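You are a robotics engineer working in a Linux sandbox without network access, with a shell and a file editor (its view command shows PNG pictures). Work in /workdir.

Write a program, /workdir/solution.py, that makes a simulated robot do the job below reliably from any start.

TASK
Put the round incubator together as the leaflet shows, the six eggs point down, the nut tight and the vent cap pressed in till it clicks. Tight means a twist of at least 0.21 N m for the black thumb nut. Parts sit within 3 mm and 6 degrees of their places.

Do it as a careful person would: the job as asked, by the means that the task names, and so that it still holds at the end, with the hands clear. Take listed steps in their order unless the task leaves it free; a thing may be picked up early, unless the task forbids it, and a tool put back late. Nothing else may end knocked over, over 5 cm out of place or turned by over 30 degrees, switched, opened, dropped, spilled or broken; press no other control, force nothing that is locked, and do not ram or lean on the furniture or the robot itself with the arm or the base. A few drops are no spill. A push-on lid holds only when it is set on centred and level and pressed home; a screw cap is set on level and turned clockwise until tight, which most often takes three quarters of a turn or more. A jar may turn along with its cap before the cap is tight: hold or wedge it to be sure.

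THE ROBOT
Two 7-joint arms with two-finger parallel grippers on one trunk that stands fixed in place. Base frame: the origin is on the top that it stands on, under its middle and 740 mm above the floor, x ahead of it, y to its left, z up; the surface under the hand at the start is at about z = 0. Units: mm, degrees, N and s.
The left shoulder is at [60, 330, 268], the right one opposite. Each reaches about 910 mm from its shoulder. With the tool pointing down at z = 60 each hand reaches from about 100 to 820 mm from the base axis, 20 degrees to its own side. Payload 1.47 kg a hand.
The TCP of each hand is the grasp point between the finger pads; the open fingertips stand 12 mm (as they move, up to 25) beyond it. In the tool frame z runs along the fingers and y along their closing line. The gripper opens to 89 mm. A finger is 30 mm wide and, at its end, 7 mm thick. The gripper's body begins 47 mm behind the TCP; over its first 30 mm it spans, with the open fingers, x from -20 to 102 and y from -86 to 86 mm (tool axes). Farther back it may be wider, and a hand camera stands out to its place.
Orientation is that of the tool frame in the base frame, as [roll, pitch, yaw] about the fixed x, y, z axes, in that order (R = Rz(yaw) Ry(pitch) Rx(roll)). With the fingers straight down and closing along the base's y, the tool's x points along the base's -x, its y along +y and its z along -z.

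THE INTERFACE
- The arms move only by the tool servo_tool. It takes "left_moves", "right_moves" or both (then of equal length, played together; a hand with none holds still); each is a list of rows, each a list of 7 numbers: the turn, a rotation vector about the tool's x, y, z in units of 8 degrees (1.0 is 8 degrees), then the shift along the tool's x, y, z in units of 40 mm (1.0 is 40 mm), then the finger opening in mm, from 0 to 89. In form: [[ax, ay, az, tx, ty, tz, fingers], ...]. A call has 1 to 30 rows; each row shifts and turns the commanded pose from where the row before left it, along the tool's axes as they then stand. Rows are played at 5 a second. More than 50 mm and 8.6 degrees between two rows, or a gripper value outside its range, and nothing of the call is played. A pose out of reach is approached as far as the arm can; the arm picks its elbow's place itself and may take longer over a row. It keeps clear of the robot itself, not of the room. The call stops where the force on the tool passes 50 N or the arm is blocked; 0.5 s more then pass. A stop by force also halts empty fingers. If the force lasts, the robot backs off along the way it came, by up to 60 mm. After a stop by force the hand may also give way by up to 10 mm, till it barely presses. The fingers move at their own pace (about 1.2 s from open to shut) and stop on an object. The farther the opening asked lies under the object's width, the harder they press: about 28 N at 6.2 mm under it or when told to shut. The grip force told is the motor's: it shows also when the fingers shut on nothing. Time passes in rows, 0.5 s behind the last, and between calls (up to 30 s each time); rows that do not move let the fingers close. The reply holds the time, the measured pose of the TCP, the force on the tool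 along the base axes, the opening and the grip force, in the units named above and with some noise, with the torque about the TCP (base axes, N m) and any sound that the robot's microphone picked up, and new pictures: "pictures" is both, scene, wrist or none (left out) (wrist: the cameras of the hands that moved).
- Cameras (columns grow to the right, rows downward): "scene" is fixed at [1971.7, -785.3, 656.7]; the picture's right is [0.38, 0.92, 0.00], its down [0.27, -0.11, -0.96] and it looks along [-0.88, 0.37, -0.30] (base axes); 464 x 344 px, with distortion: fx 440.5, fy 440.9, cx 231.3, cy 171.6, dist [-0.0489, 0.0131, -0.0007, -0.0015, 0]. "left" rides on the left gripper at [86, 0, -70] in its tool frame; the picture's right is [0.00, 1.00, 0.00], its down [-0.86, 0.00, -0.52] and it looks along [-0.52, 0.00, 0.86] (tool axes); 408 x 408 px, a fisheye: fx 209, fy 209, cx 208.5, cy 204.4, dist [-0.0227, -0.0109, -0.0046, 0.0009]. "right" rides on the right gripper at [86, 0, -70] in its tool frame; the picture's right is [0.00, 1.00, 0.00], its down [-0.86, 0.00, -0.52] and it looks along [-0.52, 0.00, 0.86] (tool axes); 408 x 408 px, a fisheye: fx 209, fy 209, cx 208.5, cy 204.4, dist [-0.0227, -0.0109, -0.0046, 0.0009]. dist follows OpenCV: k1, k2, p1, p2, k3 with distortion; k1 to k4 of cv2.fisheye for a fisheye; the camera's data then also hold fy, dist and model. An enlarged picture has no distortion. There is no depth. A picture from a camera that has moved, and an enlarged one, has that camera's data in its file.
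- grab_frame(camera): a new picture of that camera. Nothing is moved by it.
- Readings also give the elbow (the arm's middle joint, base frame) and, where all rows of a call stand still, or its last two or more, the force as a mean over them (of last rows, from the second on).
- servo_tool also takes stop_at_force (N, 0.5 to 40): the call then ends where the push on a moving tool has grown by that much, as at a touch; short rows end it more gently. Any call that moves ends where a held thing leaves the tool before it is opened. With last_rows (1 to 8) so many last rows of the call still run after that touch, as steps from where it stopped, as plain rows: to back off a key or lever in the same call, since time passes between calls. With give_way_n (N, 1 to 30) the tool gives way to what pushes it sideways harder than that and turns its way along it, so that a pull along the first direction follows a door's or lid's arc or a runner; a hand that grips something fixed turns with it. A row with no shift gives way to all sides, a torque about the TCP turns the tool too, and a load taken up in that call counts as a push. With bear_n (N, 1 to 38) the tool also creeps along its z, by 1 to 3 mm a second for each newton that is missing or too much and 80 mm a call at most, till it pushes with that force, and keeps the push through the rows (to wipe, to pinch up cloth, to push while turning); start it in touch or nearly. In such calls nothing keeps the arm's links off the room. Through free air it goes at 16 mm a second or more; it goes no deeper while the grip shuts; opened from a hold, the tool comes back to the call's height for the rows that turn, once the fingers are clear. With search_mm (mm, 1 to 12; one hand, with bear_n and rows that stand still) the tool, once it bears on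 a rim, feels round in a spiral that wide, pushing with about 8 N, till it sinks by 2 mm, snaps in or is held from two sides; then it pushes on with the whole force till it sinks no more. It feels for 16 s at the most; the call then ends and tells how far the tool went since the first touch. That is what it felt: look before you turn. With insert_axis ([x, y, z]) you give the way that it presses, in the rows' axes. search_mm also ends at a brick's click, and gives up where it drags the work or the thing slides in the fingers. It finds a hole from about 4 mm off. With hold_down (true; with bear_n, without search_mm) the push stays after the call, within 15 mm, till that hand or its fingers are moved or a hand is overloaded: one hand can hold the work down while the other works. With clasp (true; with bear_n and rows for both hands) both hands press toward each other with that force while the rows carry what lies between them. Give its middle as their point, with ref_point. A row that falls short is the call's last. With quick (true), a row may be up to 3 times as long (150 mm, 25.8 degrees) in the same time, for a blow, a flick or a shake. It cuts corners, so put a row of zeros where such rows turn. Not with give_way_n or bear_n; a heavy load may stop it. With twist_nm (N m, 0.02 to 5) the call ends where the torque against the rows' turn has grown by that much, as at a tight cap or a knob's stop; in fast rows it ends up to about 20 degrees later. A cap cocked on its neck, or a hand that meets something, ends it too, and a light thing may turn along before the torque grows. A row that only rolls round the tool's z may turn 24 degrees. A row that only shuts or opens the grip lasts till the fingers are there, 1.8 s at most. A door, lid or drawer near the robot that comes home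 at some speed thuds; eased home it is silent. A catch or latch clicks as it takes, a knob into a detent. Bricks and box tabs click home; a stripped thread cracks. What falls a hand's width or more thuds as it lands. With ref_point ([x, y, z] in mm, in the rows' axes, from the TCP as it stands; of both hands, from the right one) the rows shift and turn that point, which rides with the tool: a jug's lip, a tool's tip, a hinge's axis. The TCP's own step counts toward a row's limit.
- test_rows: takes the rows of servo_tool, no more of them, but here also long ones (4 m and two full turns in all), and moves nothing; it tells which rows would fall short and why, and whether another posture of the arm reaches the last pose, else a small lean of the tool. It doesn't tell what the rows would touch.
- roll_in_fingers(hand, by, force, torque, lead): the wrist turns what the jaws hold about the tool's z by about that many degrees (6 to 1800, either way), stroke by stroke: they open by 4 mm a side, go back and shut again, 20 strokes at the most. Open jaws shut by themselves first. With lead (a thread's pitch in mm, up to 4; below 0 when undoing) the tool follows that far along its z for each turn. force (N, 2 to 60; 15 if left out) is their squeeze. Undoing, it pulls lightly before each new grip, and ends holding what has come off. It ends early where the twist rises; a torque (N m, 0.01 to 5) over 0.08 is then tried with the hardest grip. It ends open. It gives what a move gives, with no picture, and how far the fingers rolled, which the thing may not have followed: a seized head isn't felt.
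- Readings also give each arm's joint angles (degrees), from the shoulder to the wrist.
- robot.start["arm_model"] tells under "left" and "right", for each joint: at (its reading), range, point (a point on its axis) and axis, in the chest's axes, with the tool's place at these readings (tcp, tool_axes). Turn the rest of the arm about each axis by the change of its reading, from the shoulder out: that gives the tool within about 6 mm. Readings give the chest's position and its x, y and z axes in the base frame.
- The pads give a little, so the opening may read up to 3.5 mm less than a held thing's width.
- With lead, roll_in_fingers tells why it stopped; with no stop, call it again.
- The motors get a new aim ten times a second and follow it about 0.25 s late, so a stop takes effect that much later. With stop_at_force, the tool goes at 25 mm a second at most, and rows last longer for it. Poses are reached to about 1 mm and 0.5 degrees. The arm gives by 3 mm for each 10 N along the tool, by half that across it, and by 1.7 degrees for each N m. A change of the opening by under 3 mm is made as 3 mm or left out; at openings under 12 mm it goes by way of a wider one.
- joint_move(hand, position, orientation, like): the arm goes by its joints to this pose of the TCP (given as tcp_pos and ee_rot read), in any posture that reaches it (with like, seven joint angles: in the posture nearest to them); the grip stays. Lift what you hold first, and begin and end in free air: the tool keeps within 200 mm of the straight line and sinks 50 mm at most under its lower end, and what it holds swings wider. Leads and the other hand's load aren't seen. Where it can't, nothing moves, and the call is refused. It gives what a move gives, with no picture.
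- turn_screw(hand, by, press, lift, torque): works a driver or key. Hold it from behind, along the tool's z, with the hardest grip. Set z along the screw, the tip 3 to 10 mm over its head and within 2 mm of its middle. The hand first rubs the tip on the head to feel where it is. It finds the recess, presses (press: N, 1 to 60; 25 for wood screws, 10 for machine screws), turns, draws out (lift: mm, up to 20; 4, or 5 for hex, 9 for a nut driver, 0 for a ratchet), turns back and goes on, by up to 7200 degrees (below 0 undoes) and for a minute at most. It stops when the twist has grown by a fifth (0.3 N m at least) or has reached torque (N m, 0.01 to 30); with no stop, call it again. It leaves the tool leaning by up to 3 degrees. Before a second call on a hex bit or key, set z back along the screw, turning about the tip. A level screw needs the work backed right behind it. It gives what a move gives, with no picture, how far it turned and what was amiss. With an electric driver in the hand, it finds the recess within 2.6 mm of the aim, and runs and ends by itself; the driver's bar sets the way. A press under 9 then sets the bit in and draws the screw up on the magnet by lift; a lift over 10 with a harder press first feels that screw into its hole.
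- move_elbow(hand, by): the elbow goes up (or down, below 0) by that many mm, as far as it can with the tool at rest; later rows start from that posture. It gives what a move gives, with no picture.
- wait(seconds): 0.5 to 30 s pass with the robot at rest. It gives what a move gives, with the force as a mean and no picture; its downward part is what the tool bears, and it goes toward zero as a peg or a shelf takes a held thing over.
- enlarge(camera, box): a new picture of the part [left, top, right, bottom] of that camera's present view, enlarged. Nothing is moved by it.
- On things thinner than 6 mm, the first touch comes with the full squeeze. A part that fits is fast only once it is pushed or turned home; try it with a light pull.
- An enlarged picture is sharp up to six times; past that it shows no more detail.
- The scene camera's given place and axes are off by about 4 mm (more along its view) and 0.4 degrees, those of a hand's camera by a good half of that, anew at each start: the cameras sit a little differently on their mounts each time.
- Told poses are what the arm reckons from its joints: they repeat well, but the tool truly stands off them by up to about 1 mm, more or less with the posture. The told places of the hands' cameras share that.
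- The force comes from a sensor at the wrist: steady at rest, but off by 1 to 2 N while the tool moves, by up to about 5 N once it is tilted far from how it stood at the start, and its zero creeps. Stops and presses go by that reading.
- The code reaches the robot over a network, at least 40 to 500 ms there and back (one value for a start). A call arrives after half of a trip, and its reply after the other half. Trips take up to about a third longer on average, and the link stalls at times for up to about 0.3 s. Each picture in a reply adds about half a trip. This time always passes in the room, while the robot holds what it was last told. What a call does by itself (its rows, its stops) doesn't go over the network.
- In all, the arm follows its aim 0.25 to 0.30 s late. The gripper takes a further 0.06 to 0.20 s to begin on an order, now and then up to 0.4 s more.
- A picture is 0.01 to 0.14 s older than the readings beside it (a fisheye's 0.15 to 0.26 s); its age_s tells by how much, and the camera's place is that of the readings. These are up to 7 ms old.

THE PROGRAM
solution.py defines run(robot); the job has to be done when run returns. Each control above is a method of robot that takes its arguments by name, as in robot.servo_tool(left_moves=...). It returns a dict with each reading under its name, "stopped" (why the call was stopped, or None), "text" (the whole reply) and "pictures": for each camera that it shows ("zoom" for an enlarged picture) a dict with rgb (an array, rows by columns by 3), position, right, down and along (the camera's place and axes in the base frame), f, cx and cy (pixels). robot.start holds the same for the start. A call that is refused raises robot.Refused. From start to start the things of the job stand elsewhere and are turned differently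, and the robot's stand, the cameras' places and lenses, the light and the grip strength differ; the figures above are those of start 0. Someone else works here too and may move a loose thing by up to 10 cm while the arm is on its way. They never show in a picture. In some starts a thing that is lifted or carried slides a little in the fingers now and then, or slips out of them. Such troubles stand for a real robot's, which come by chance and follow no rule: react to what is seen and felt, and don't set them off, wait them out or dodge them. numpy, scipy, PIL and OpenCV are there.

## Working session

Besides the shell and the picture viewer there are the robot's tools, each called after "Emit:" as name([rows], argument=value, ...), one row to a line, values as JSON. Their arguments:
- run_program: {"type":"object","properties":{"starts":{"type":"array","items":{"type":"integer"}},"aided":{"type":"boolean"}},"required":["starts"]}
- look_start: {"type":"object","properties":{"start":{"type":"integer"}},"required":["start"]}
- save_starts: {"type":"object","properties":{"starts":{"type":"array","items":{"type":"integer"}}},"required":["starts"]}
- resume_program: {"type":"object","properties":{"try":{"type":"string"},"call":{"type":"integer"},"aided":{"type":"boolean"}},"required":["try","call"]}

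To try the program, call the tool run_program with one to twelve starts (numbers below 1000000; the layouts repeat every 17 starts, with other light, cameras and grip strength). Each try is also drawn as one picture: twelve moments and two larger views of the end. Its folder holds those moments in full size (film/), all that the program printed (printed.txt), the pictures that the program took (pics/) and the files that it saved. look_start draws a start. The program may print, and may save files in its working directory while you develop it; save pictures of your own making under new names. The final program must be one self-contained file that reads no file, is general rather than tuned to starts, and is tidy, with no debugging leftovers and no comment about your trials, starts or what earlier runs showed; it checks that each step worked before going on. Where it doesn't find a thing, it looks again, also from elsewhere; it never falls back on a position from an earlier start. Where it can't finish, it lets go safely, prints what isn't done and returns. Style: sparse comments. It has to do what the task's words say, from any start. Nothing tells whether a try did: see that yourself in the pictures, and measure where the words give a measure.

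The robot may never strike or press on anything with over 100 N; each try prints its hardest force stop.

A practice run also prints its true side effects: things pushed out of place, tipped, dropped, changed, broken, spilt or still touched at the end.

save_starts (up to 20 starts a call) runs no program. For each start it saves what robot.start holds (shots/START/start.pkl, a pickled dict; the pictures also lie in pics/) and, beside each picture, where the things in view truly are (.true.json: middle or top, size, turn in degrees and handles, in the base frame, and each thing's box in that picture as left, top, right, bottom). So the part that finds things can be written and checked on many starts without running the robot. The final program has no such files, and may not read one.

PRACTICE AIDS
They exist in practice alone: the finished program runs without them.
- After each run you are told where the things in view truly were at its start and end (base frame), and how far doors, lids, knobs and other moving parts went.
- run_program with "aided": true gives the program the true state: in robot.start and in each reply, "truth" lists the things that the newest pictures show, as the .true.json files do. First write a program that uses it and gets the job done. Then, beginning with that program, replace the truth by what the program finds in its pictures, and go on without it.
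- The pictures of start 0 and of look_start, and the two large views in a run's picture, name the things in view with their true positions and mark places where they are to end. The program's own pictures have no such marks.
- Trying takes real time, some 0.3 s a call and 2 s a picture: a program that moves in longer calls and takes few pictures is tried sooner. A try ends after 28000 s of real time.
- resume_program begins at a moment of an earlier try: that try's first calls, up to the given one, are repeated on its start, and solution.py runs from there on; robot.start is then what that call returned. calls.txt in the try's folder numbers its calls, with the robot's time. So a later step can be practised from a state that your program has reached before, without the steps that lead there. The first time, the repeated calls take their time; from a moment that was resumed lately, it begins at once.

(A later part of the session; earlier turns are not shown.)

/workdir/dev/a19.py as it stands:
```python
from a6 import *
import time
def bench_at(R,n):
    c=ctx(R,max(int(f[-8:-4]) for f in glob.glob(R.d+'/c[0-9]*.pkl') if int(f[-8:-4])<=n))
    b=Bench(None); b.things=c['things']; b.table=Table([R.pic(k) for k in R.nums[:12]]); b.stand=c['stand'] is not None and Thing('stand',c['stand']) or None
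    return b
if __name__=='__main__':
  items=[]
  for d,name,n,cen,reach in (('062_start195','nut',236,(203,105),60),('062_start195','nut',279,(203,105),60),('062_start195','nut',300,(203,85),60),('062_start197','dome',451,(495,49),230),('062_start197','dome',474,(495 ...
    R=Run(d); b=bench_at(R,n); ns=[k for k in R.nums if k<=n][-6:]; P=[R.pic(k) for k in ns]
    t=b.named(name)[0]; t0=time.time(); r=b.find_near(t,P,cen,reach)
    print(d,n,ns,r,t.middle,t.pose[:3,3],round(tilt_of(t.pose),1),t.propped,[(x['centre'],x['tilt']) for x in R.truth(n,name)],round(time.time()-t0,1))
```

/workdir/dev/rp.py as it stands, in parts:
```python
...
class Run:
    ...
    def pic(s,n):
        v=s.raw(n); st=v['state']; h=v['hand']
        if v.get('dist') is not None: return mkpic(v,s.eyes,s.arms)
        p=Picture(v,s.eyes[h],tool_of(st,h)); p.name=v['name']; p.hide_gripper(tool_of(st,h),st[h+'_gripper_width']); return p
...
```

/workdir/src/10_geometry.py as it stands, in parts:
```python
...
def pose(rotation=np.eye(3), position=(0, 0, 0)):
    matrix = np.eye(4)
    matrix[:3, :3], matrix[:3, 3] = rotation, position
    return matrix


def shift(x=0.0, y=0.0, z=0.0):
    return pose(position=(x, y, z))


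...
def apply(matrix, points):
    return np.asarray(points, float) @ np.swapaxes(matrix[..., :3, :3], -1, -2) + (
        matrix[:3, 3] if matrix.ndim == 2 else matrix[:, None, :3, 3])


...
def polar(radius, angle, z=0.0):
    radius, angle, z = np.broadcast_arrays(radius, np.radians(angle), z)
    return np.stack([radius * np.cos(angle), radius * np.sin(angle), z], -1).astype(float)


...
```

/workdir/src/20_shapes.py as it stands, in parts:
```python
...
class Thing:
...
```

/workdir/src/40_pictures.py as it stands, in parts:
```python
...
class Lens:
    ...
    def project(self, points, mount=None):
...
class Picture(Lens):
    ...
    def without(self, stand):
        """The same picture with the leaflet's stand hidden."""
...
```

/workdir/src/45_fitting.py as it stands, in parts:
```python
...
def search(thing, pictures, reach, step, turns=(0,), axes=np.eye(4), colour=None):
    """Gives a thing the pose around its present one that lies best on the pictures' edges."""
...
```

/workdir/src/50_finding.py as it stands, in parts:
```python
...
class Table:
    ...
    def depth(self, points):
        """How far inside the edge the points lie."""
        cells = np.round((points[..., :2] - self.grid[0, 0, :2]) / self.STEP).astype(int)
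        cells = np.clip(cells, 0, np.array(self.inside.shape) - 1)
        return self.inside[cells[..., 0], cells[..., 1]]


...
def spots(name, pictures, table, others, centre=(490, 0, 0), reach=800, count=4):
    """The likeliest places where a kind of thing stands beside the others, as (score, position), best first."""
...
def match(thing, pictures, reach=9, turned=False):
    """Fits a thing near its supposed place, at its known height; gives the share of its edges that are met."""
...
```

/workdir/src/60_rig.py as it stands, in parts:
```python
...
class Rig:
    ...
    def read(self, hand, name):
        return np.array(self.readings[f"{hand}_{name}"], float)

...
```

```bash
cd /workdir/dev; cat rp.py a6.py | head -90; cat > a38.py <<'E'
from a19 import *
R=Run('074_start1016')
b=bench_at(R,470)
ns=[k for k in R.nums if k<=471][-12:]
P=[R.pic(k) for k in ns]
views=[p.without(b.stand) for p in P]
others=[t for t in b.things if t.name!='dome']
print(spots('dome',views,b.table,others,count=8))
t=Thing('dome',shift(216,-172,0)); print(match(t,views), t.pose[:3,3])
print('depth',b.table.depth(np.array([216.,-172,0])))
tiles=[]
for p,v in zip(P,views):
    im=p.data['rgb'].copy(); im[v.clear==0]//=2
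    for q in p.project(apply(shift(216,-172,0),polar(24,np.arange(0,360,30),95))): cv2.circle(im,tuple(int(x) for x in q),1,(255,0,0),-1)
    tiles.append(im)
sheet=np.vstack([np.hstack(tiles[i:i+4]) for i in (0,4,8)])
cv2.imwrite('/tmp/s.png',sheet[...,::-1])
E
python a38.py
```

```text
"""replay helpers for runs with dbg logging"""
from pics import *
import re,sys
class Run:
    def __init__(s,d):
        s.d=d if d.startswith('/') else '/workdir/runs/'+d
        s.start=pickle.load(open(s.d+'/start.pkl','rb')); s.arms={h:Arm(s.start['arm_model'][h],s.start) for h in HANDS}
        s.eyes={h:Eye() for h in('left','right','scene')}; s.log=open(s.d+'/log.txt').read()
        for h,m in re.findall(r'calibrate (\w+) \[[^\]]*\] \[([^\]]*)\]',s.log): s.eyes[h].mount=np.array(m.split(),float)
        s.nums=sorted(int(f[-8:-4]) for f in glob.glob(s.d+'/p[0-9]*.pkl'))
        for n in s.nums[:12]:
            p=s.pic(n)
            if p.wide: p.learn_cast()
    def raw(s,n): return pickle.load(open(f'{s.d}/p{n:04d}.pkl','rb'))
    def pic(s,n):
        v=s.raw(n); st=v['state']; h=v['hand']
        if v.get('dist') is not None: return mkpic(v,s.eyes,s.arms)
        p=Picture(v,s.eyes[h],tool_of(st,h)); p.name=v['name']; p.hide_gripper(tool_of(st,h),st[h+'_gripper_width']); return p
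    def truth(s,n,name=None): return [t for t in s.raw(n)['state'].get('truth',[]) if name is None or name in t['name']]
def ctx(R,n):
    c=pickle.load(open(f'{R.d}/c{n:04d}.pkl','rb')); c['things']=[Thing(a,b,s) for a,b,s in c['things']]; return c
def cases(R):
    out=[]
    for f in sorted(glob.glob(R.d+'/c[0-9]*.pkl')):
        n=int(f[-8:-4]); c=ctx(R,n); c['n']=n; out.append(c)
    return out
NAMES={v:k for k,v in SHORT.items()}
def true_thing(R,n,name,near):
    L=[t for t in R.truth(n) if t['name']==NAMES[name]]
    if not L: return None
    t=min(L,key=lambda t:norm(np.array(t['centre'])-near[:3,3])); c=np.array(t['centre'],float)
    h={'pot':12.5,'egg':27.2,'carousel':17,'nut':9,'dome':47.5,'cap':13,'base':46}[name]
    if name=='base': return Thing(name,shift(*(c[:2]-polar(8,t['yaw']-90)[:2]))@turn(z=t['yaw']-90)),t
    return Thing(name,shift(*c)@turn(z=t['yaw'])@shift(z=-h)),t
def sheet(items,cols=4,size=480,out='/tmp/a.png'):
    ims=[]
    for p,things,label in items:
        im=overlay(p,things); cv2.putText(im,label,(8,30),0,1.0,(0,255,0),2); ims.append(im)
    grid(ims,cols,size,out)
from rp import *
items=[]
def cpic(R,c):
    p=R.pic(c['n']); p.eye=Eye(c['mount'],p.eye.casts); t=min([x for x in c['things'] if x.name==c['name']],key=lambda x:norm(x.pose[:3,3]-c['pose'][:3,3]))
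    b=Bench(None); b.things=c['things']; t.pose=c['pose']; p.blockers=b.blockers(t); return p,t
if __name__=='__main__':
  for d,ns in (('020_start0',(101,139,192,200,215,224,246,283,311,320,430,437)),):
    R=Run(d)
    for n in ns:
        if n==101: p=R.pic(102); t=Thing('base',shift(369.2,-61.8)@turn(z=-90.3)); c=dict(name='base',why='cal')
        else: c=ctx(R,n); c['n']=n; p,t=cpic(R,c)
        m=fit(t,[p],freedoms(2,2,1,yaw=1),(3,2,1.5,1,.7))
        items.append((p,[t],f"{d[-1]} {n} {c['name']} {m:.2f}"))
  sheet(items,4,500)
[(0.33127015829086304, array([ 229.9, -144.1,    0. ])), (0.2584281265735626, array([ 269.9, -156.1,    0. ])), (0.18973708152770996, array([ 241.9, -184.1,    0. ])), (0.15567298233509064, array([ 249.9, -104.1,    0. ])), (0.06518791615962982, array([ 201.9, -172.1,    0. ])), (0.03614230453968048, array([ 281.9, -196.1,    0. ])), (0.034080859273672104, array([ 193.9, -128.1,    0. ])), (0.002459893235936761, array([-146.1,  407.9,    0. ]))]
0.1189478947371462 [ 226.43 -156.79    0.  ]
depth 260.0
```

View /tmp/s.png

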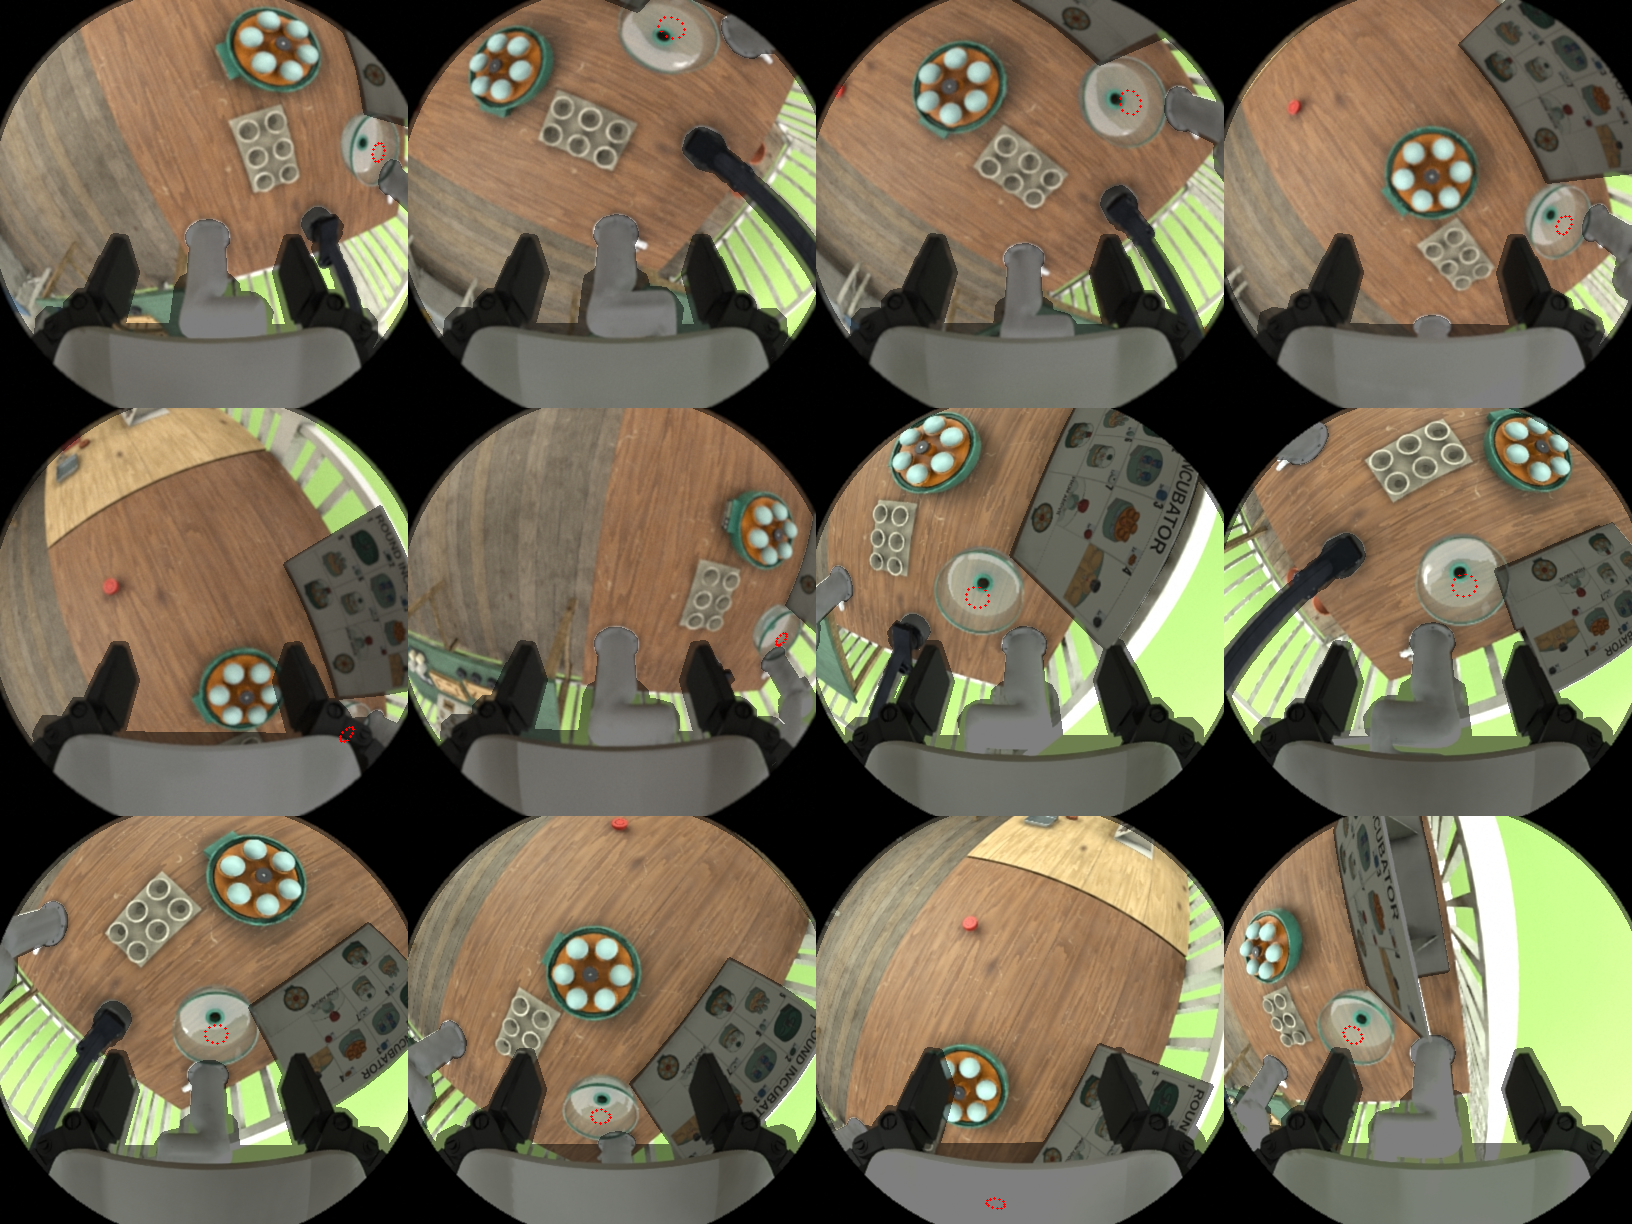

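```bash
cd /workdir; cat > dev/slips.py <<'E'
import glob,re,collections,os
seen={}
tot=set()
for d in sorted(glob.glob('runs/*_start*')):
    f=d+'/log.txt'
    if not os.path.exists(f): continue
    L=open(f).read().splitlines()
    if not any(' stock ' in l for l in L[:3]): continue
    st=d.split('start')[1]; last=None; ev=[]; n=0
    for i,l in enumerate(L):
        m=re.search(r'PLAN (\w+)',l)
        if m: last=m.group(1)
        if 'take True' in l: n+=1
        if 'left the tool' in l and 'servo_tool' in l: ev.append((last,l.split()[1],re.search(r'row (\d+)',l).group(1) if 'row' in l else ''))
    pressed=any('pressed' in l for l in L)
    print(os.path.basename(d),n,'OK' if pressed else '--',ev)
E
python dev/slips.py
```

```text
017_start4 3 -- []
017_start8 2 -- []
020_start0 21 -- []
020_start12 5 -- []
020_start2 4 -- []
020_start3 13 -- []
020_start4 11 -- []
020_start8 18 -- []
023_start0 41 -- [('egg', '#424', '9'), ('egg', '#1000', '8')]
023_start5 14 -- [('carousel', '#142', '7'), ('carousel', '#156', '5'), ('egg', '#288', '7'), ('egg', '#301', '6')]
023_start7 12 -- []
023_start9 0 -- []
029_start0 14 OK []
029_start2 11 -- [('egg', '#210', '9')]
029_start7 18 OK []
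029_start9 14 OK []
031_start10 14 OK []
031_start11 15 OK []
031_start12 8 -- []
031_start13 15 OK []
031_start14 0 -- []
031_start15 11 -- [('egg', '#250', '7')]
031_start16 14 OK []
031_start3 13 -- []
031_start4 14 OK []
031_start8 4 -- []
041_start12 12 -- []
041_start14 15 OK []
041_start15 13 -- []
041_start16 17 OK []
041_start3 14 OK []
041_start5 14 OK []
041_start8 14 OK []
047_start1 0 -- []
047_start6 13 OK []
048_start1 19 OK []
048_start12 16 -- []
048_start15 15 OK []
048_start6 14 OK []
049_start12 19 OK []
049_start170 11 -- [('egg', '#289', '9')]
049_start171 5 -- []
049_start175 17 OK [('egg', '#264', '13')]
049_start176 14 OK []
054_start170 13 -- []
054_start171 18 OK []
054_start172 16 OK []
054_start173 13 OK []
054_start174 14 OK []
060_start194 15 OK []
060_start195 4 -- []
060_start196 14 OK []
060_start198 16 OK []
060_start199 16 OK []
062_start195 6 -- [('nut', '#172', '6')]
062_start197 14 -- [('dome', '#430', '13')]
062_start201 15 OK []
062_start203 17 OK [('cap', '#490', '6')]
062_start204 14 OK []
062_start215 17 OK []
063_start308 27 -- []
063_start309 26 -- [('dome', '#1206', '7')]
063_start310 26 -- []
063_start319 7 -- []
065_start222 15 OK []
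065_start223 14 OK []
065_start224 15 OK []
065_start225 15 OK []
065_start226 15 OK []
065_start227 17 OK [('egg', '#324', '8')]
067_start195 13 -- [('carousel', '#151', '9'), ('egg', '#293', '12')]
067_start197 16 OK [('egg', '#294', '6')]
067_start228 14 OK []
067_start230 14 OK []
067_start234 14 OK []
067_start236 15 OK []
068_start320 12 -- []
068_start321 9 -- []
068_start326 12 -- [('carousel', '#79', '6')]
068_start330 13 -- []
073_start1009 14 OK []
073_start1010 16 OK []
073_start1011 15 OK []
073_start1012 14 OK []
073_start1013 14 OK []
073_start1014 17 OK []
074_start1015 17 OK []
074_start1016 13 -- [('dome', '#415', '18')]
074_start1017 15 OK []
074_start1018 15 OK []
074_start1019 16 OK []
074_start1021 14 OK []
```

```bash
cd /workdir; cat src/60_rig.py src/70_planning.py
```

```text
# ---------------------------------------------------------------- the controls

class Rig:
    """The robot's controls in terms of poses and pictures."""

    def __init__(self, robot):
        self.robot, self.readings = robot, robot.start
        self.arms = {hand: Arm(robot.start["arm_model"][hand], robot.start) for hand in HANDS}
        self.eyes = {camera: Eye() for camera in (*HANDS, "scene")}
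        self.lenses = {hand: Lens(robot.start["pictures"][hand], self.eyes[hand], self.tool(hand)) for hand in HANDS}
        self.opening = dict.fromkeys(HANDS, 89.0)
        self.crashes = 0            # how often something was heard to break

    def call(self, control, **arguments):
        try:
            reply = getattr(self.robot, control)(**arguments)
        except self.robot.Refused as refusal:
            raise Trouble(f"{control} was refused: {refusal}") from refusal
        self.readings = {**self.readings, **reply}
        self.crashes += "crash" in str(reply.get("heard"))
        return reply

    def read(self, hand, name):
        return np.array(self.readings[f"{hand}_{name}"], float)

    def tool(self, hand):
        rotation = Rotation.from_euler("xyz", self.read(hand, "ee_rot"), degrees=True)
        return pose(rotation.as_matrix(), self.read(hand, "tcp_pos"))

    def joints(self, hand):
        return self.read(hand, "joint angles")

    def width(self, hand):
        return float(self.read(hand, "gripper_width"))

    def gripping(self, hand):
        return self.read(hand, "grip_force") > 4 and self.width(hand) > 15

    def rows(self, hand, path):
        steps = [inverse(a) @ b for a, b in zip([self.tool(hand), *path], path)]
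        return [[*(rotation_vector(step) / 8).tolist(), *(step[:3, 3] / 40).tolist(), float(self.opening[hand])]
                for step in steps]

    def move(self, hand, *waypoints, stride=45.0, twirl=8.0, **options):
        """Goes straight from waypoint to waypoint; gives the last reply."""
        rows = self.rows(hand, spaced([self.tool(hand), *waypoints], stride, twirl))
        rows.append([0.0] * 6 + rows[-1][6:])
        for first in range(0, len(rows), 30):
            reply = self.call("servo_tool", **{f"{hand}_moves": rows[first:first + 30]}, **options)
            if reply["stopped"] or "out of reach" in reply["text"]:
                break
        return reply

    def go(self, hand, *waypoints, within=3.0, **options):
        """Moves through free air, and makes sure that the tool has arrived."""
        end = waypoints[-1]
        for _ in range(3):
            stopped = self.move(hand, *waypoints, **options)["stopped"]
            miss = norm(self.tool(hand)[:3, 3] - end[:3, 3]) + norm(rotation_vector(inverse(end) @ self.tool(hand)))
            if stopped or miss > 25:
                raise Trouble(f"the {hand} hand did not get through: {stopped or 'out of reach'}")
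            if miss < within:
                return
            waypoints = [end]
        if miss > within + 3:
            raise Trouble(f"the {hand} hand falls short")

    def creep(self, hand, step, twist=0.0):
        """Shifts the commanded pose a little along the base axes and turns it about the tool's z; gives the reply."""
        row = [0.0, 0.0, twist / 24, *(self.tool(hand)[:3, :3].T @ step / 120).tolist(), float(self.opening[hand])]
        return self.call("servo_tool", **{f"{hand}_moves": [row] * 3})

    def can_follow(self, hand, path):
        path = path[::-1][::len(path) // 30 + 1][::-1]
        return f"{hand} hand would fall short" not in self.call("test_rows", **{f"{hand}_moves": self.rows(hand, path)})

    def swing(self, hand, target, like):
        """Goes by the joints, high over the table."""
        orientation = Rotation.from_matrix(target[:3, :3]).as_euler("xyz", degrees=True)
        reply = self.call("joint_move", hand=hand, position=target[:3, 3].tolist(), orientation=orientation.tolist(),
                          like=like.tolist())
        if reply["stopped"]:
            raise Trouble(f"the {hand} arm was stopped: {reply['stopped']}")

    def grip(self, hand, opening):
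        self.opening[hand] = opening
        self.call("servo_tool", **{f"{hand}_moves": [[0.0] * 6 + [float(opening)]]})
        return self.width(hand)

    def frame(self, hand):
        """A hand camera's whole view, without the robot."""
        picture = Picture(self.call("grab_frame", camera=hand)["pictures"][hand], self.eyes[hand], self.tool(hand))
        picture.hide_solids(MAST)
        for side, arm in self.arms.items():
            picture.hide_gripper(self.tool(side), self.width(side))
            picture.hide_balls(arm.link_balls(self.joints(side))[7 * (side == hand):])
            picture.hide_solids(arm.column)
        picture.learn_cast()
        return picture

    def zoom(self, hand, centre, radius):
        """An enlarged view of a ball of space, without the fingers."""
        lens = self.lenses[hand]
        centre = apply(lens.tool @ inverse(self.tool(hand)), centre)
        size = np.array(lens.data["rgb"].shape[1::-1])
        half = np.clip(lens.data["f"] * np.arctan(radius * lens.scale(centre) / lens.data["f"]), 34, 125)
        middle = np.clip(lens.project(centre), half, size - half)
        box = np.r_[middle - half, middle + half].round().astype(int).tolist()
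        data = self.call("enlarge", camera=hand, box=box)["pictures"]["zoom"]
        picture = Picture(data, self.eyes[hand], self.tool(hand))
        picture.hide_gripper(self.tool(hand), self.width(hand))
        return picture


# ---------------------------------------------------------------- planning

HIGH = 400          # at this height the hands are clear of everything on the table
BACK_OFF = 75       # from here a hand looks at what it is about to grip
PUSH = 70           # how far a thing is pushed if the fingers cannot get around it
STRIDE = 36         # the longest step with a thing in the hand
CELL = 15           # the spacing of the places through which ways are sought


@dataclass
class Plan:
    """How one hand takes a thing to a goal."""
    thing: Thing
    hand: str
    grasp: np.ndarray       # the tool in the thing's frame
    entry: tuple            # the pose that the hand comes down from, and the arm's posture there
    path: list
    goal: np.ndarray        # the thing's pose at the end
    final: bool


def grips(thing):
    """Tool poses that grip a thing across its axis."""
    kind, frame, leans = thing.kind, thing.pose, (0, 12, 24, 36, 45, 53, 60, -12, -24, -36, -42)
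    if thing.stance == "upside down":
        frame = frame @ shift(*2 * kind.middle) @ turn(x=180)
    stances, headings = [pose(frame[:3, :3])], range(30, 360, 60) if kind.turns else range(0, 360, 15)
    if thing.stance == "lying":
        stances = [turn(*spin * frame[:3, 2]) for spin in (0, -15, 15, -30, 30)]
        headings, leans = bearing(frame[:, 2]) + np.array([0, 180]), range(-42, 61, 6)
    tools = []
    for axes, heading, lean in product(stances, headings, leans):
        sine, cosine = np.sin(np.radians(lean)), np.cos(np.radians(lean))
        pad = np.array([-8 * sine, 0, fingertip(kind.width) - 6 - 4 * abs(sine)])
        height = np.interp(abs(lean), (0, 55), kind.tips)
        height += (6 + 4 * abs(sine)) * cosine + (15 - 8 * abs(sine)) * abs(sine)
        if thing.stance == "lying" and thing.name != "egg":
            height = kind.outline[-1][1] - 4.5
        tools.append(shift(*apply(frame, (0, 0, height))) @ axes @ pointing_down(heading, lean) @ shift(*-pad))
    return np.array(tools)


def lean_of(tools):
    return np.degrees(np.arccos(np.clip(-tools[..., 2, 2], -1, 1)))


def strain(arm, tools):
    """How awkward tool poses are for an arm."""
    wrists = apply(tools, [(0, 0, -247)])[:, 0] - arm.shoulder
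    stretch = norm(wrists)
    roll = np.abs(wrapped(bearing(wrists.T) - bearing(-tools[:, :3, 1].T) + 90))
    awkward = (np.maximum(stretch - 640, 0) / 3 + np.maximum(275 - stretch, 0) / 3 + stretch / 100 + roll / 40
               + np.maximum(roll - 130, 0) / 3)
    return np.where((stretch > 728) | (stretch < 248) | (roll > 162), np.inf, awkward)


def crowding(obstacles, opening, tools, way_out):
    """How tight it is around open fingers at the tool poses and on their way out."""
    balls = gripper_balls(opening)
    tight = np.where(obstacles.tool_room(balls, tools) < 0.5, np.inf, 0.0)
    if np.isfinite(tight).any():
        free = np.isfinite(tight)
        room = np.min([obstacles.tool_room(balls, way_out(tools[free], d)) for d in (9, 25, 50, BACK_OFF)], 0)
        tight[free] = np.where(room < 1.5, np.inf, 90 / np.clip(room, 1, 9) - 10)
    return tight


def passable(arm, obstacles, joints, path):
    """The arm's posture at the end of a path along which it stays clear and is not needlessly stretched, or None."""
    postures = arm.follow(joints, path)
    if not postures or min(posture[3] for posture in postures) < min(42, joints[3] - 3, postures[-1][3]):
        return None
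    return postures[-1] if obstacles.arm_room(arm, postures) > 6 else None


def way_up(arm, obstacles, joints, start, opening):
    """A straight way from start to a pose high over the table: that pose and the posture there, or None."""
    inward = np.r_[arm.shoulder[:2] - start[:2, 3], 0] / norm(arm.shoulder[:2] - start[:2, 3])
    aside, balls = np.cross(inward, (0, 0, 1)), gripper_balls(opening)
    least = min(8, obstacles.tool_room(balls, start) - 1)
    for pull, swerve in sorted(product((0, 70, 140, 220, -80), (0, -90, 90, -180, 180)), key=norm):
        top = shift(*(pull * inward + swerve * aside + (0, 0, HIGH - start[2, 3]))) @ start
        path = spaced([start, top], 30)
        if strain(arm, top[None])[0] < 35 and obstacles.tool_room(balls, path).min() > least:
            posture = passable(arm, obstacles, joints, path)
            if posture is not None:
                return top, posture
    return None


def poses_between(arm, start, end):
    """The tool at table height at start, at end and at places around them, turned more like the nearer one."""
    ends = np.array([start[:3, 3], end[:3, 3]]) * (1, 1, 0)
    places = plane(ends.min(0) - 225, ends.max(0) + 225, CELL, 0).reshape(-1, 3)
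    places = places[norm(places[:, None] - ends).sum(1) < norm(ends[1] - ends[0]) + 400]
    distances = norm(places[:, None] - ends) + 0.01
    places, shares = np.vstack([ends, places]), np.r_[0, 1, distances[:, 0] / distances.sum(1)]
    rolls = [wrapped(heading_of(tool) - bearing(tool[:3, 3] - arm.shoulder)) for tool in (start, end)]
    leans = Slerp((0, 1), Rotation.from_matrix([(turn(z=-heading_of(tool)) @ tool)[:3, :3] for tool in (start, end)]))
    headings = bearing((places - arm.shoulder).T) + np.interp(shares, (0, 1), rolls)
    tools = np.tile(np.eye(4), (len(places), 1, 1))
    tools[:, :3, :3] = (Rotation.from_rotvec(np.outer(headings, (0, 0, 1)), degrees=True) * leans(shares)).as_matrix()
    tools[:, :3, 3] = places
    return tools


def clear_heights(obstacles, balls, tools, margin):
    """How far each tool pose has to be lifted to be clear of the table, and how much more for the things on it."""
    spheres = placed(balls, tools)
    least = margin + 0.1 - (spheres[..., 2] - spheres[..., 3]).min(1)
    more = 256.0 * (obstacles.tool_room(balls, upward(tools, least)) < margin)
    blocked = np.flatnonzero(more)
    for step in (128, 64, 32, 16, 8, 4, 2) if len(blocked) else ():
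        more[blocked] -= step * (obstacles.tool_room(balls, upward(tools, least + more - step)[blocked]) > margin)
    return least - 0.35 * margin, more


def cheapest_route(places, tolls):
    """The indices of neighbouring places that lead from the first to the second, or None."""
    a, b = KDTree(places[:, :2]).query_pairs(1.5 * CELL, output_type="ndarray").T
    steps = places[a] - places[b]
    costs = (norm(steps[:, :2]) + 0.1) * (tolls[a] + tolls[b]) + np.abs(steps[:, 2])
    _, onward = dijkstra(coo_matrix((costs, (a, b)), (len(places),) * 2), False, 1, return_predecessors=True)
    route = [0]
    while route[-1] >= 0 and route[-1] != 1:
        route.append(onward[route[-1]])
    return route if route[-1] == 1 else None


def way_across(arm, obstacles, joints, start, end, hand_balls, load_balls, hover):
    """A path that carries something to a pose over end, around things rather than over them; or None."""
    balls, tools = np.vstack([hand_balls, load_balls]), poses_between(arm, start, end)
    least, more = clear_heights(obstacles, balls, tools, 13)
    heights = least + more
    heights[1] = max(heights[1], end[2, 3] + hover)
    awkward = np.where(more < 256, 1 + strain(arm, upward(tools, heights)) / 30, np.inf)
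    for caution in (0.07, 0.003):
        route = cheapest_route(upward(tools, heights)[:, :3, 3], awkward + caution * more)
        if not route:
            break
        path = list(upward(tools[route], maximum_filter1d(heights[route], 3)))
        lifts = spaced([start, path[0]], 15) + spaced([end, path[-1]], 15)
        if (obstacles.tool_room(balls, spaced(path, 15)).min() > 4 and obstacles.tool_room(hand_balls, lifts).min() > 1
                and passable(arm, obstacles, joints, spaced([start, *path[:-1:2], path[-1], end], 45, 15)) is not None):
            return path
    return None


def skimming(obstacles, balls, waypoints):
    """A path over the waypoints that is no higher than it has to be between the first and the last."""
    tools = np.array([waypoints[0], *spaced([upward(tool, waypoints[0][2, 3] - tool[2, 3]) for tool in waypoints], 10)])
    heights = np.maximum(np.add(*clear_heights(obstacles, balls, tools, 10)), 0)
    heights[-1] = max(heights[-1], waypoints[-1][2, 3] - waypoints[0][2, 3])
    along = np.r_[0, np.cumsum(norm(np.diff(tools[:, :2, 3], axis=0)))]
    return upward(tools, (heights - 1.3 * np.abs(along - along[:, None])).max(1))


def thinned(obstacles, balls, path):
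    """The path in steps that are as long as they can be without cutting its corners too closely."""
    kept = [path[0]]
    for here, following in zip(path[1:], path[2:]):
        shortcut = spaced([kept[-1], following], 4)
        if norm(following[:3, 3] - kept[-1][:3, 3]) >= STRIDE or obstacles.tool_room(balls, shortcut).min() < 3.5:
            kept.append(here)
    return kept + [path[-1]]


def way_over_rim(arm, obstacles, joints, base, egg, start, end):
    """The path into the base on which an egg is least likely to fall far, or None.

    It is best taken in between two cups: from the top of a cup it would tumble out over the rim.
    """
    held = inverse(start) @ egg.pose
    balls = np.vstack([gripper_balls(egg.kind.width), carried_balls(egg, inverse(held), 0)])
    over = pose(end[:3, :3], -end[:3, :3] @ apply(held, egg.kind.middle))
    gates = [[shift(*place) @ over for place in apply(base, polar((135, 85), angle))] for angle in range(0, 360, 60)]
    ways = []
    for gate in [*gates, []]:
        path = skimming(obstacles, balls, [start, *gate, end])
        x, y, z = apply(inverse(base) @ path @ held, [egg.kind.middle])[:, 0].T
        fall = z - egg.kind.middle[2] - np.where(np.hypot(x, y) < (97 if gate else 83), 40, 0)
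        ways.append((ramp(fall, 40, 55).sum() + len(path) / 15, list(path)))
    for _, path in sorted(ways, key=lambda way: way[0]):
        if passable(arm, obstacles, joints, path[::2]) is not None:
            return thinned(obstacles, balls, path)
    return None


def way_in(arm, obstacles, tool, opening):
    """How the arm gets down to a grip: its posture there and its entry; or None."""
    for swivel in (0, -25, 25, -50, 50):
        joints = arm.posture(tool, swivel)
        hover = backward(tool, BACK_OFF)
        posture = None if joints is None else passable(arm, obstacles, joints, [tool, *spaced([tool, hover], 40)])
        entry = None if posture is None else way_up(arm, obstacles, posture, hover, opening)
        if entry:
            return joints, entry
    return None


def handy_goals(arm, obstacles, thing, tool, goals, extras):
    """The few best goals for a thing that is held with the tool at this pose."""
    ends = goals @ inverse(thing.pose) @ tool
    costs = extras + strain(arm, ends) + np.abs(wrapped(bearing(ends[:, :3, 1].T) - bearing(tool[:, 1]))) / 60
    costs[(lean_of(ends) > 70) | (np.abs(ends[:, 2, 1] - tool[2, 1]) > 0.2 + abs(tool[2, 1]))] = np.inf
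    order = [i for i in np.argsort(costs)[:160] if np.isfinite(costs[i])]
    costs = costs[order] + crowding(obstacles, thing.kind.release, ends[order], upward) if order else []
    return [goals[order[i]] for i in np.argsort(costs)[:4] if np.isfinite(costs[i])]


def way_to(arm, obstacles, thing, tool, joints, goals):
    """The path to the first of the goals to which a held thing can be carried, and that goal; or None."""
    grasp = inverse(thing.pose) @ tool
    for goal in goals:
        there = arm.solve(goal @ grasp, joints, steps=40)
        if there is None or obstacles.arm_room(arm, [there]) < 6:
            continue
        path = way_across(arm, obstacles, joints, tool, goal @ grasp, gripper_balls(thing.kind.width),
                          carried_balls(thing, grasp, thing.kind.sag), thing.kind.lead + 20)
        if path:
            return path, goal
    return None


def plan_move(bench, thing, goals, extras, most_lean, final):
    """The handiest way to take a thing to one of the goals, each of which has an extra cost; or None."""
    tools, choices = grips(thing), []
    upright = lean_of(inverse(thing.pose) @ tools)
    for hand, arm in bench.rig.arms.items():
        costs = strain(arm, tools) + lean_of(tools) / 3 + (tools[:, 2, 0] < -0.1) * lean_of(tools) / 6
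        costs += min(strain(arm, goals @ pointing_down(0)[None] @ shift(z=-30)))
        costs += max(0, 340 - norm(thing.middle[:2] - arm.shoulder[:2] * (1, -1))) / 6 + max(
            0, 160 - thing.middle[0]) / 6 * (thing.middle[1] * arm.shoulder[1] < 0)
        costs[upright > most_lean] = np.inf
        for bad_hand, bad in thing.refused:
            likeness = norm((tools - bad)[:, :3, :3].reshape(-1, 9))
            costs += np.where(likeness < 0.1, np.inf, np.interp(likeness, (0.2, 1), (40, 6))) if bad_hand == hand else 0
        usable = np.flatnonzero(np.isfinite(costs))
        if len(usable):
            costs[usable] += crowding(bench.obstacles(hand), thing.opening, tools[usable], backward)
            costs[usable] += final * upright[usable] / 3
        choices += [(costs[i], hand, i) for i in usable if np.isfinite(costs[i])]

    for _, hand, index in sorted(choices)[:70]:
        arm, obstacles, tool = bench.rig.arms[hand], bench.obstacles(hand, thing), tools[index]
        handy = handy_goals(arm, obstacles, thing, tool, goals, extras)
        approach = handy and way_in(arm, obstacles, tool, thing.opening)
        way = approach and way_to(arm, obstacles, thing, tool, approach[0], handy)
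        if way:
            return Plan(thing, hand, inverse(thing.pose) @ tool, approach[1], *way, final)
    return None


def plan_push(bench, thing):
    """The handiest way for shut fingers to push a thing along the table to where there is more room; or None."""
    radius, balls, choices = thing.kind.radius, gripper_balls(0), []
    stances = np.array([shift(z=7) @ pointing_down(heading, lean) @ shift(z=-fingertip(0) - abs(lean) / 4)
                        for heading, lean in product(range(0, 360, 90), (0, 20, -20))])
    for (hand, arm), angle in product(bench.rig.arms.items(), range(0, 360, 15)):
        track = thing.middle + polar((15, 40, PUSH), angle)
        room = bench.obstacles(hand, thing).room(np.c_[track, np.full(3, radius)], table=False)
        if room.min() > -1 and bench.table.depth(track[-1]) > 120:
            starts = shift(*thing.middle[:2]) @ turn(z=angle) @ shift(-radius - 24) @ stances
            costs = (strain(arm, starts) + lean_of(starts) / 3 + crowding(bench.obstacles(hand), 0, starts, backward)
                     - min(room[-1], 50))
            choices += [(cost, hand, start, angle) for cost, start in zip(costs, starts) if np.isfinite(cost)]
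    for _, hand, start, angle in sorted(choices, key=lambda choice: choice[0])[:40]:
        arm, obstacles = bench.rig.arms[hand], bench.obstacles(hand, thing)
        path = spaced([start, shift(*polar(PUSH + 12, angle)) @ start], 15)
        approach = obstacles.tool_room(balls, path).min() > 1 and way_in(arm, obstacles, start, 0)
        if approach and passable(arm, obstacles, approach[0], path) is not None:
            goal = shift(*polar(PUSH, angle)) @ thing.pose
            return Plan(thing, hand, inverse(thing.pose) @ start, approach[1], path, goal, False)
    return None


def stand_grips(stand):
    """Tool poses that grip the top edge of the leaflet's board."""
    edge = stand.pose @ shift(0, *STAND[1]) @ turn(x=bearing(STAND[1] - STAND[0]) - 90)
    return np.array([edge @ shift(x) @ pointing_down(heading, lean)
                     for x, heading, lean in product(range(-120, 121, 15), (0, 180), range(0, 46, 9))])


def plan_stand_move(bench, goals):
    """The handiest way to lift the leaflet's stand to one of the first goals, held near its middle; or None."""
    stand, tools, choices = bench.stand, stand_grips(bench.stand), []
    grasps = inverse(stand.pose) @ tools
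    for (hand, arm), (rank, goal) in product(bench.rig.arms.items(), enumerate(goals[:25])):
        costs = (np.maximum(strain(arm, upward(tools, 15)), strain(arm, upward(goal @ grasps, 15))) / 4
                 + np.abs(grasps[:, 0, 3]) / 5 + rank / 3)
        choices += [(costs[i], hand, i, rank) for i in np.flatnonzero(np.isfinite(costs))]
    for _, hand, index, rank in sorted(choices)[:300]:
        arm, obstacles = bench.rig.arms[hand], bench.obstacles(hand)
        tool, end = tools[index], goals[rank] @ grasps[index]
        path = upward(np.array([tool, goals[rank] @ inverse(levelled(stand.pose)) @ tool, end]), 18)
        free = obstacles.tool_room(gripper_balls(STAND_OPENING), tool) > 2
        approach = free and way_in(arm, obstacles, tool, STAND_OPENING)
        if approach and arm.follow(approach[0], spaced([tool, *path, end], 20)):
            return Plan(stand, hand, grasps[index], approach[1], list(path), goals[rank], False)
    return None
```

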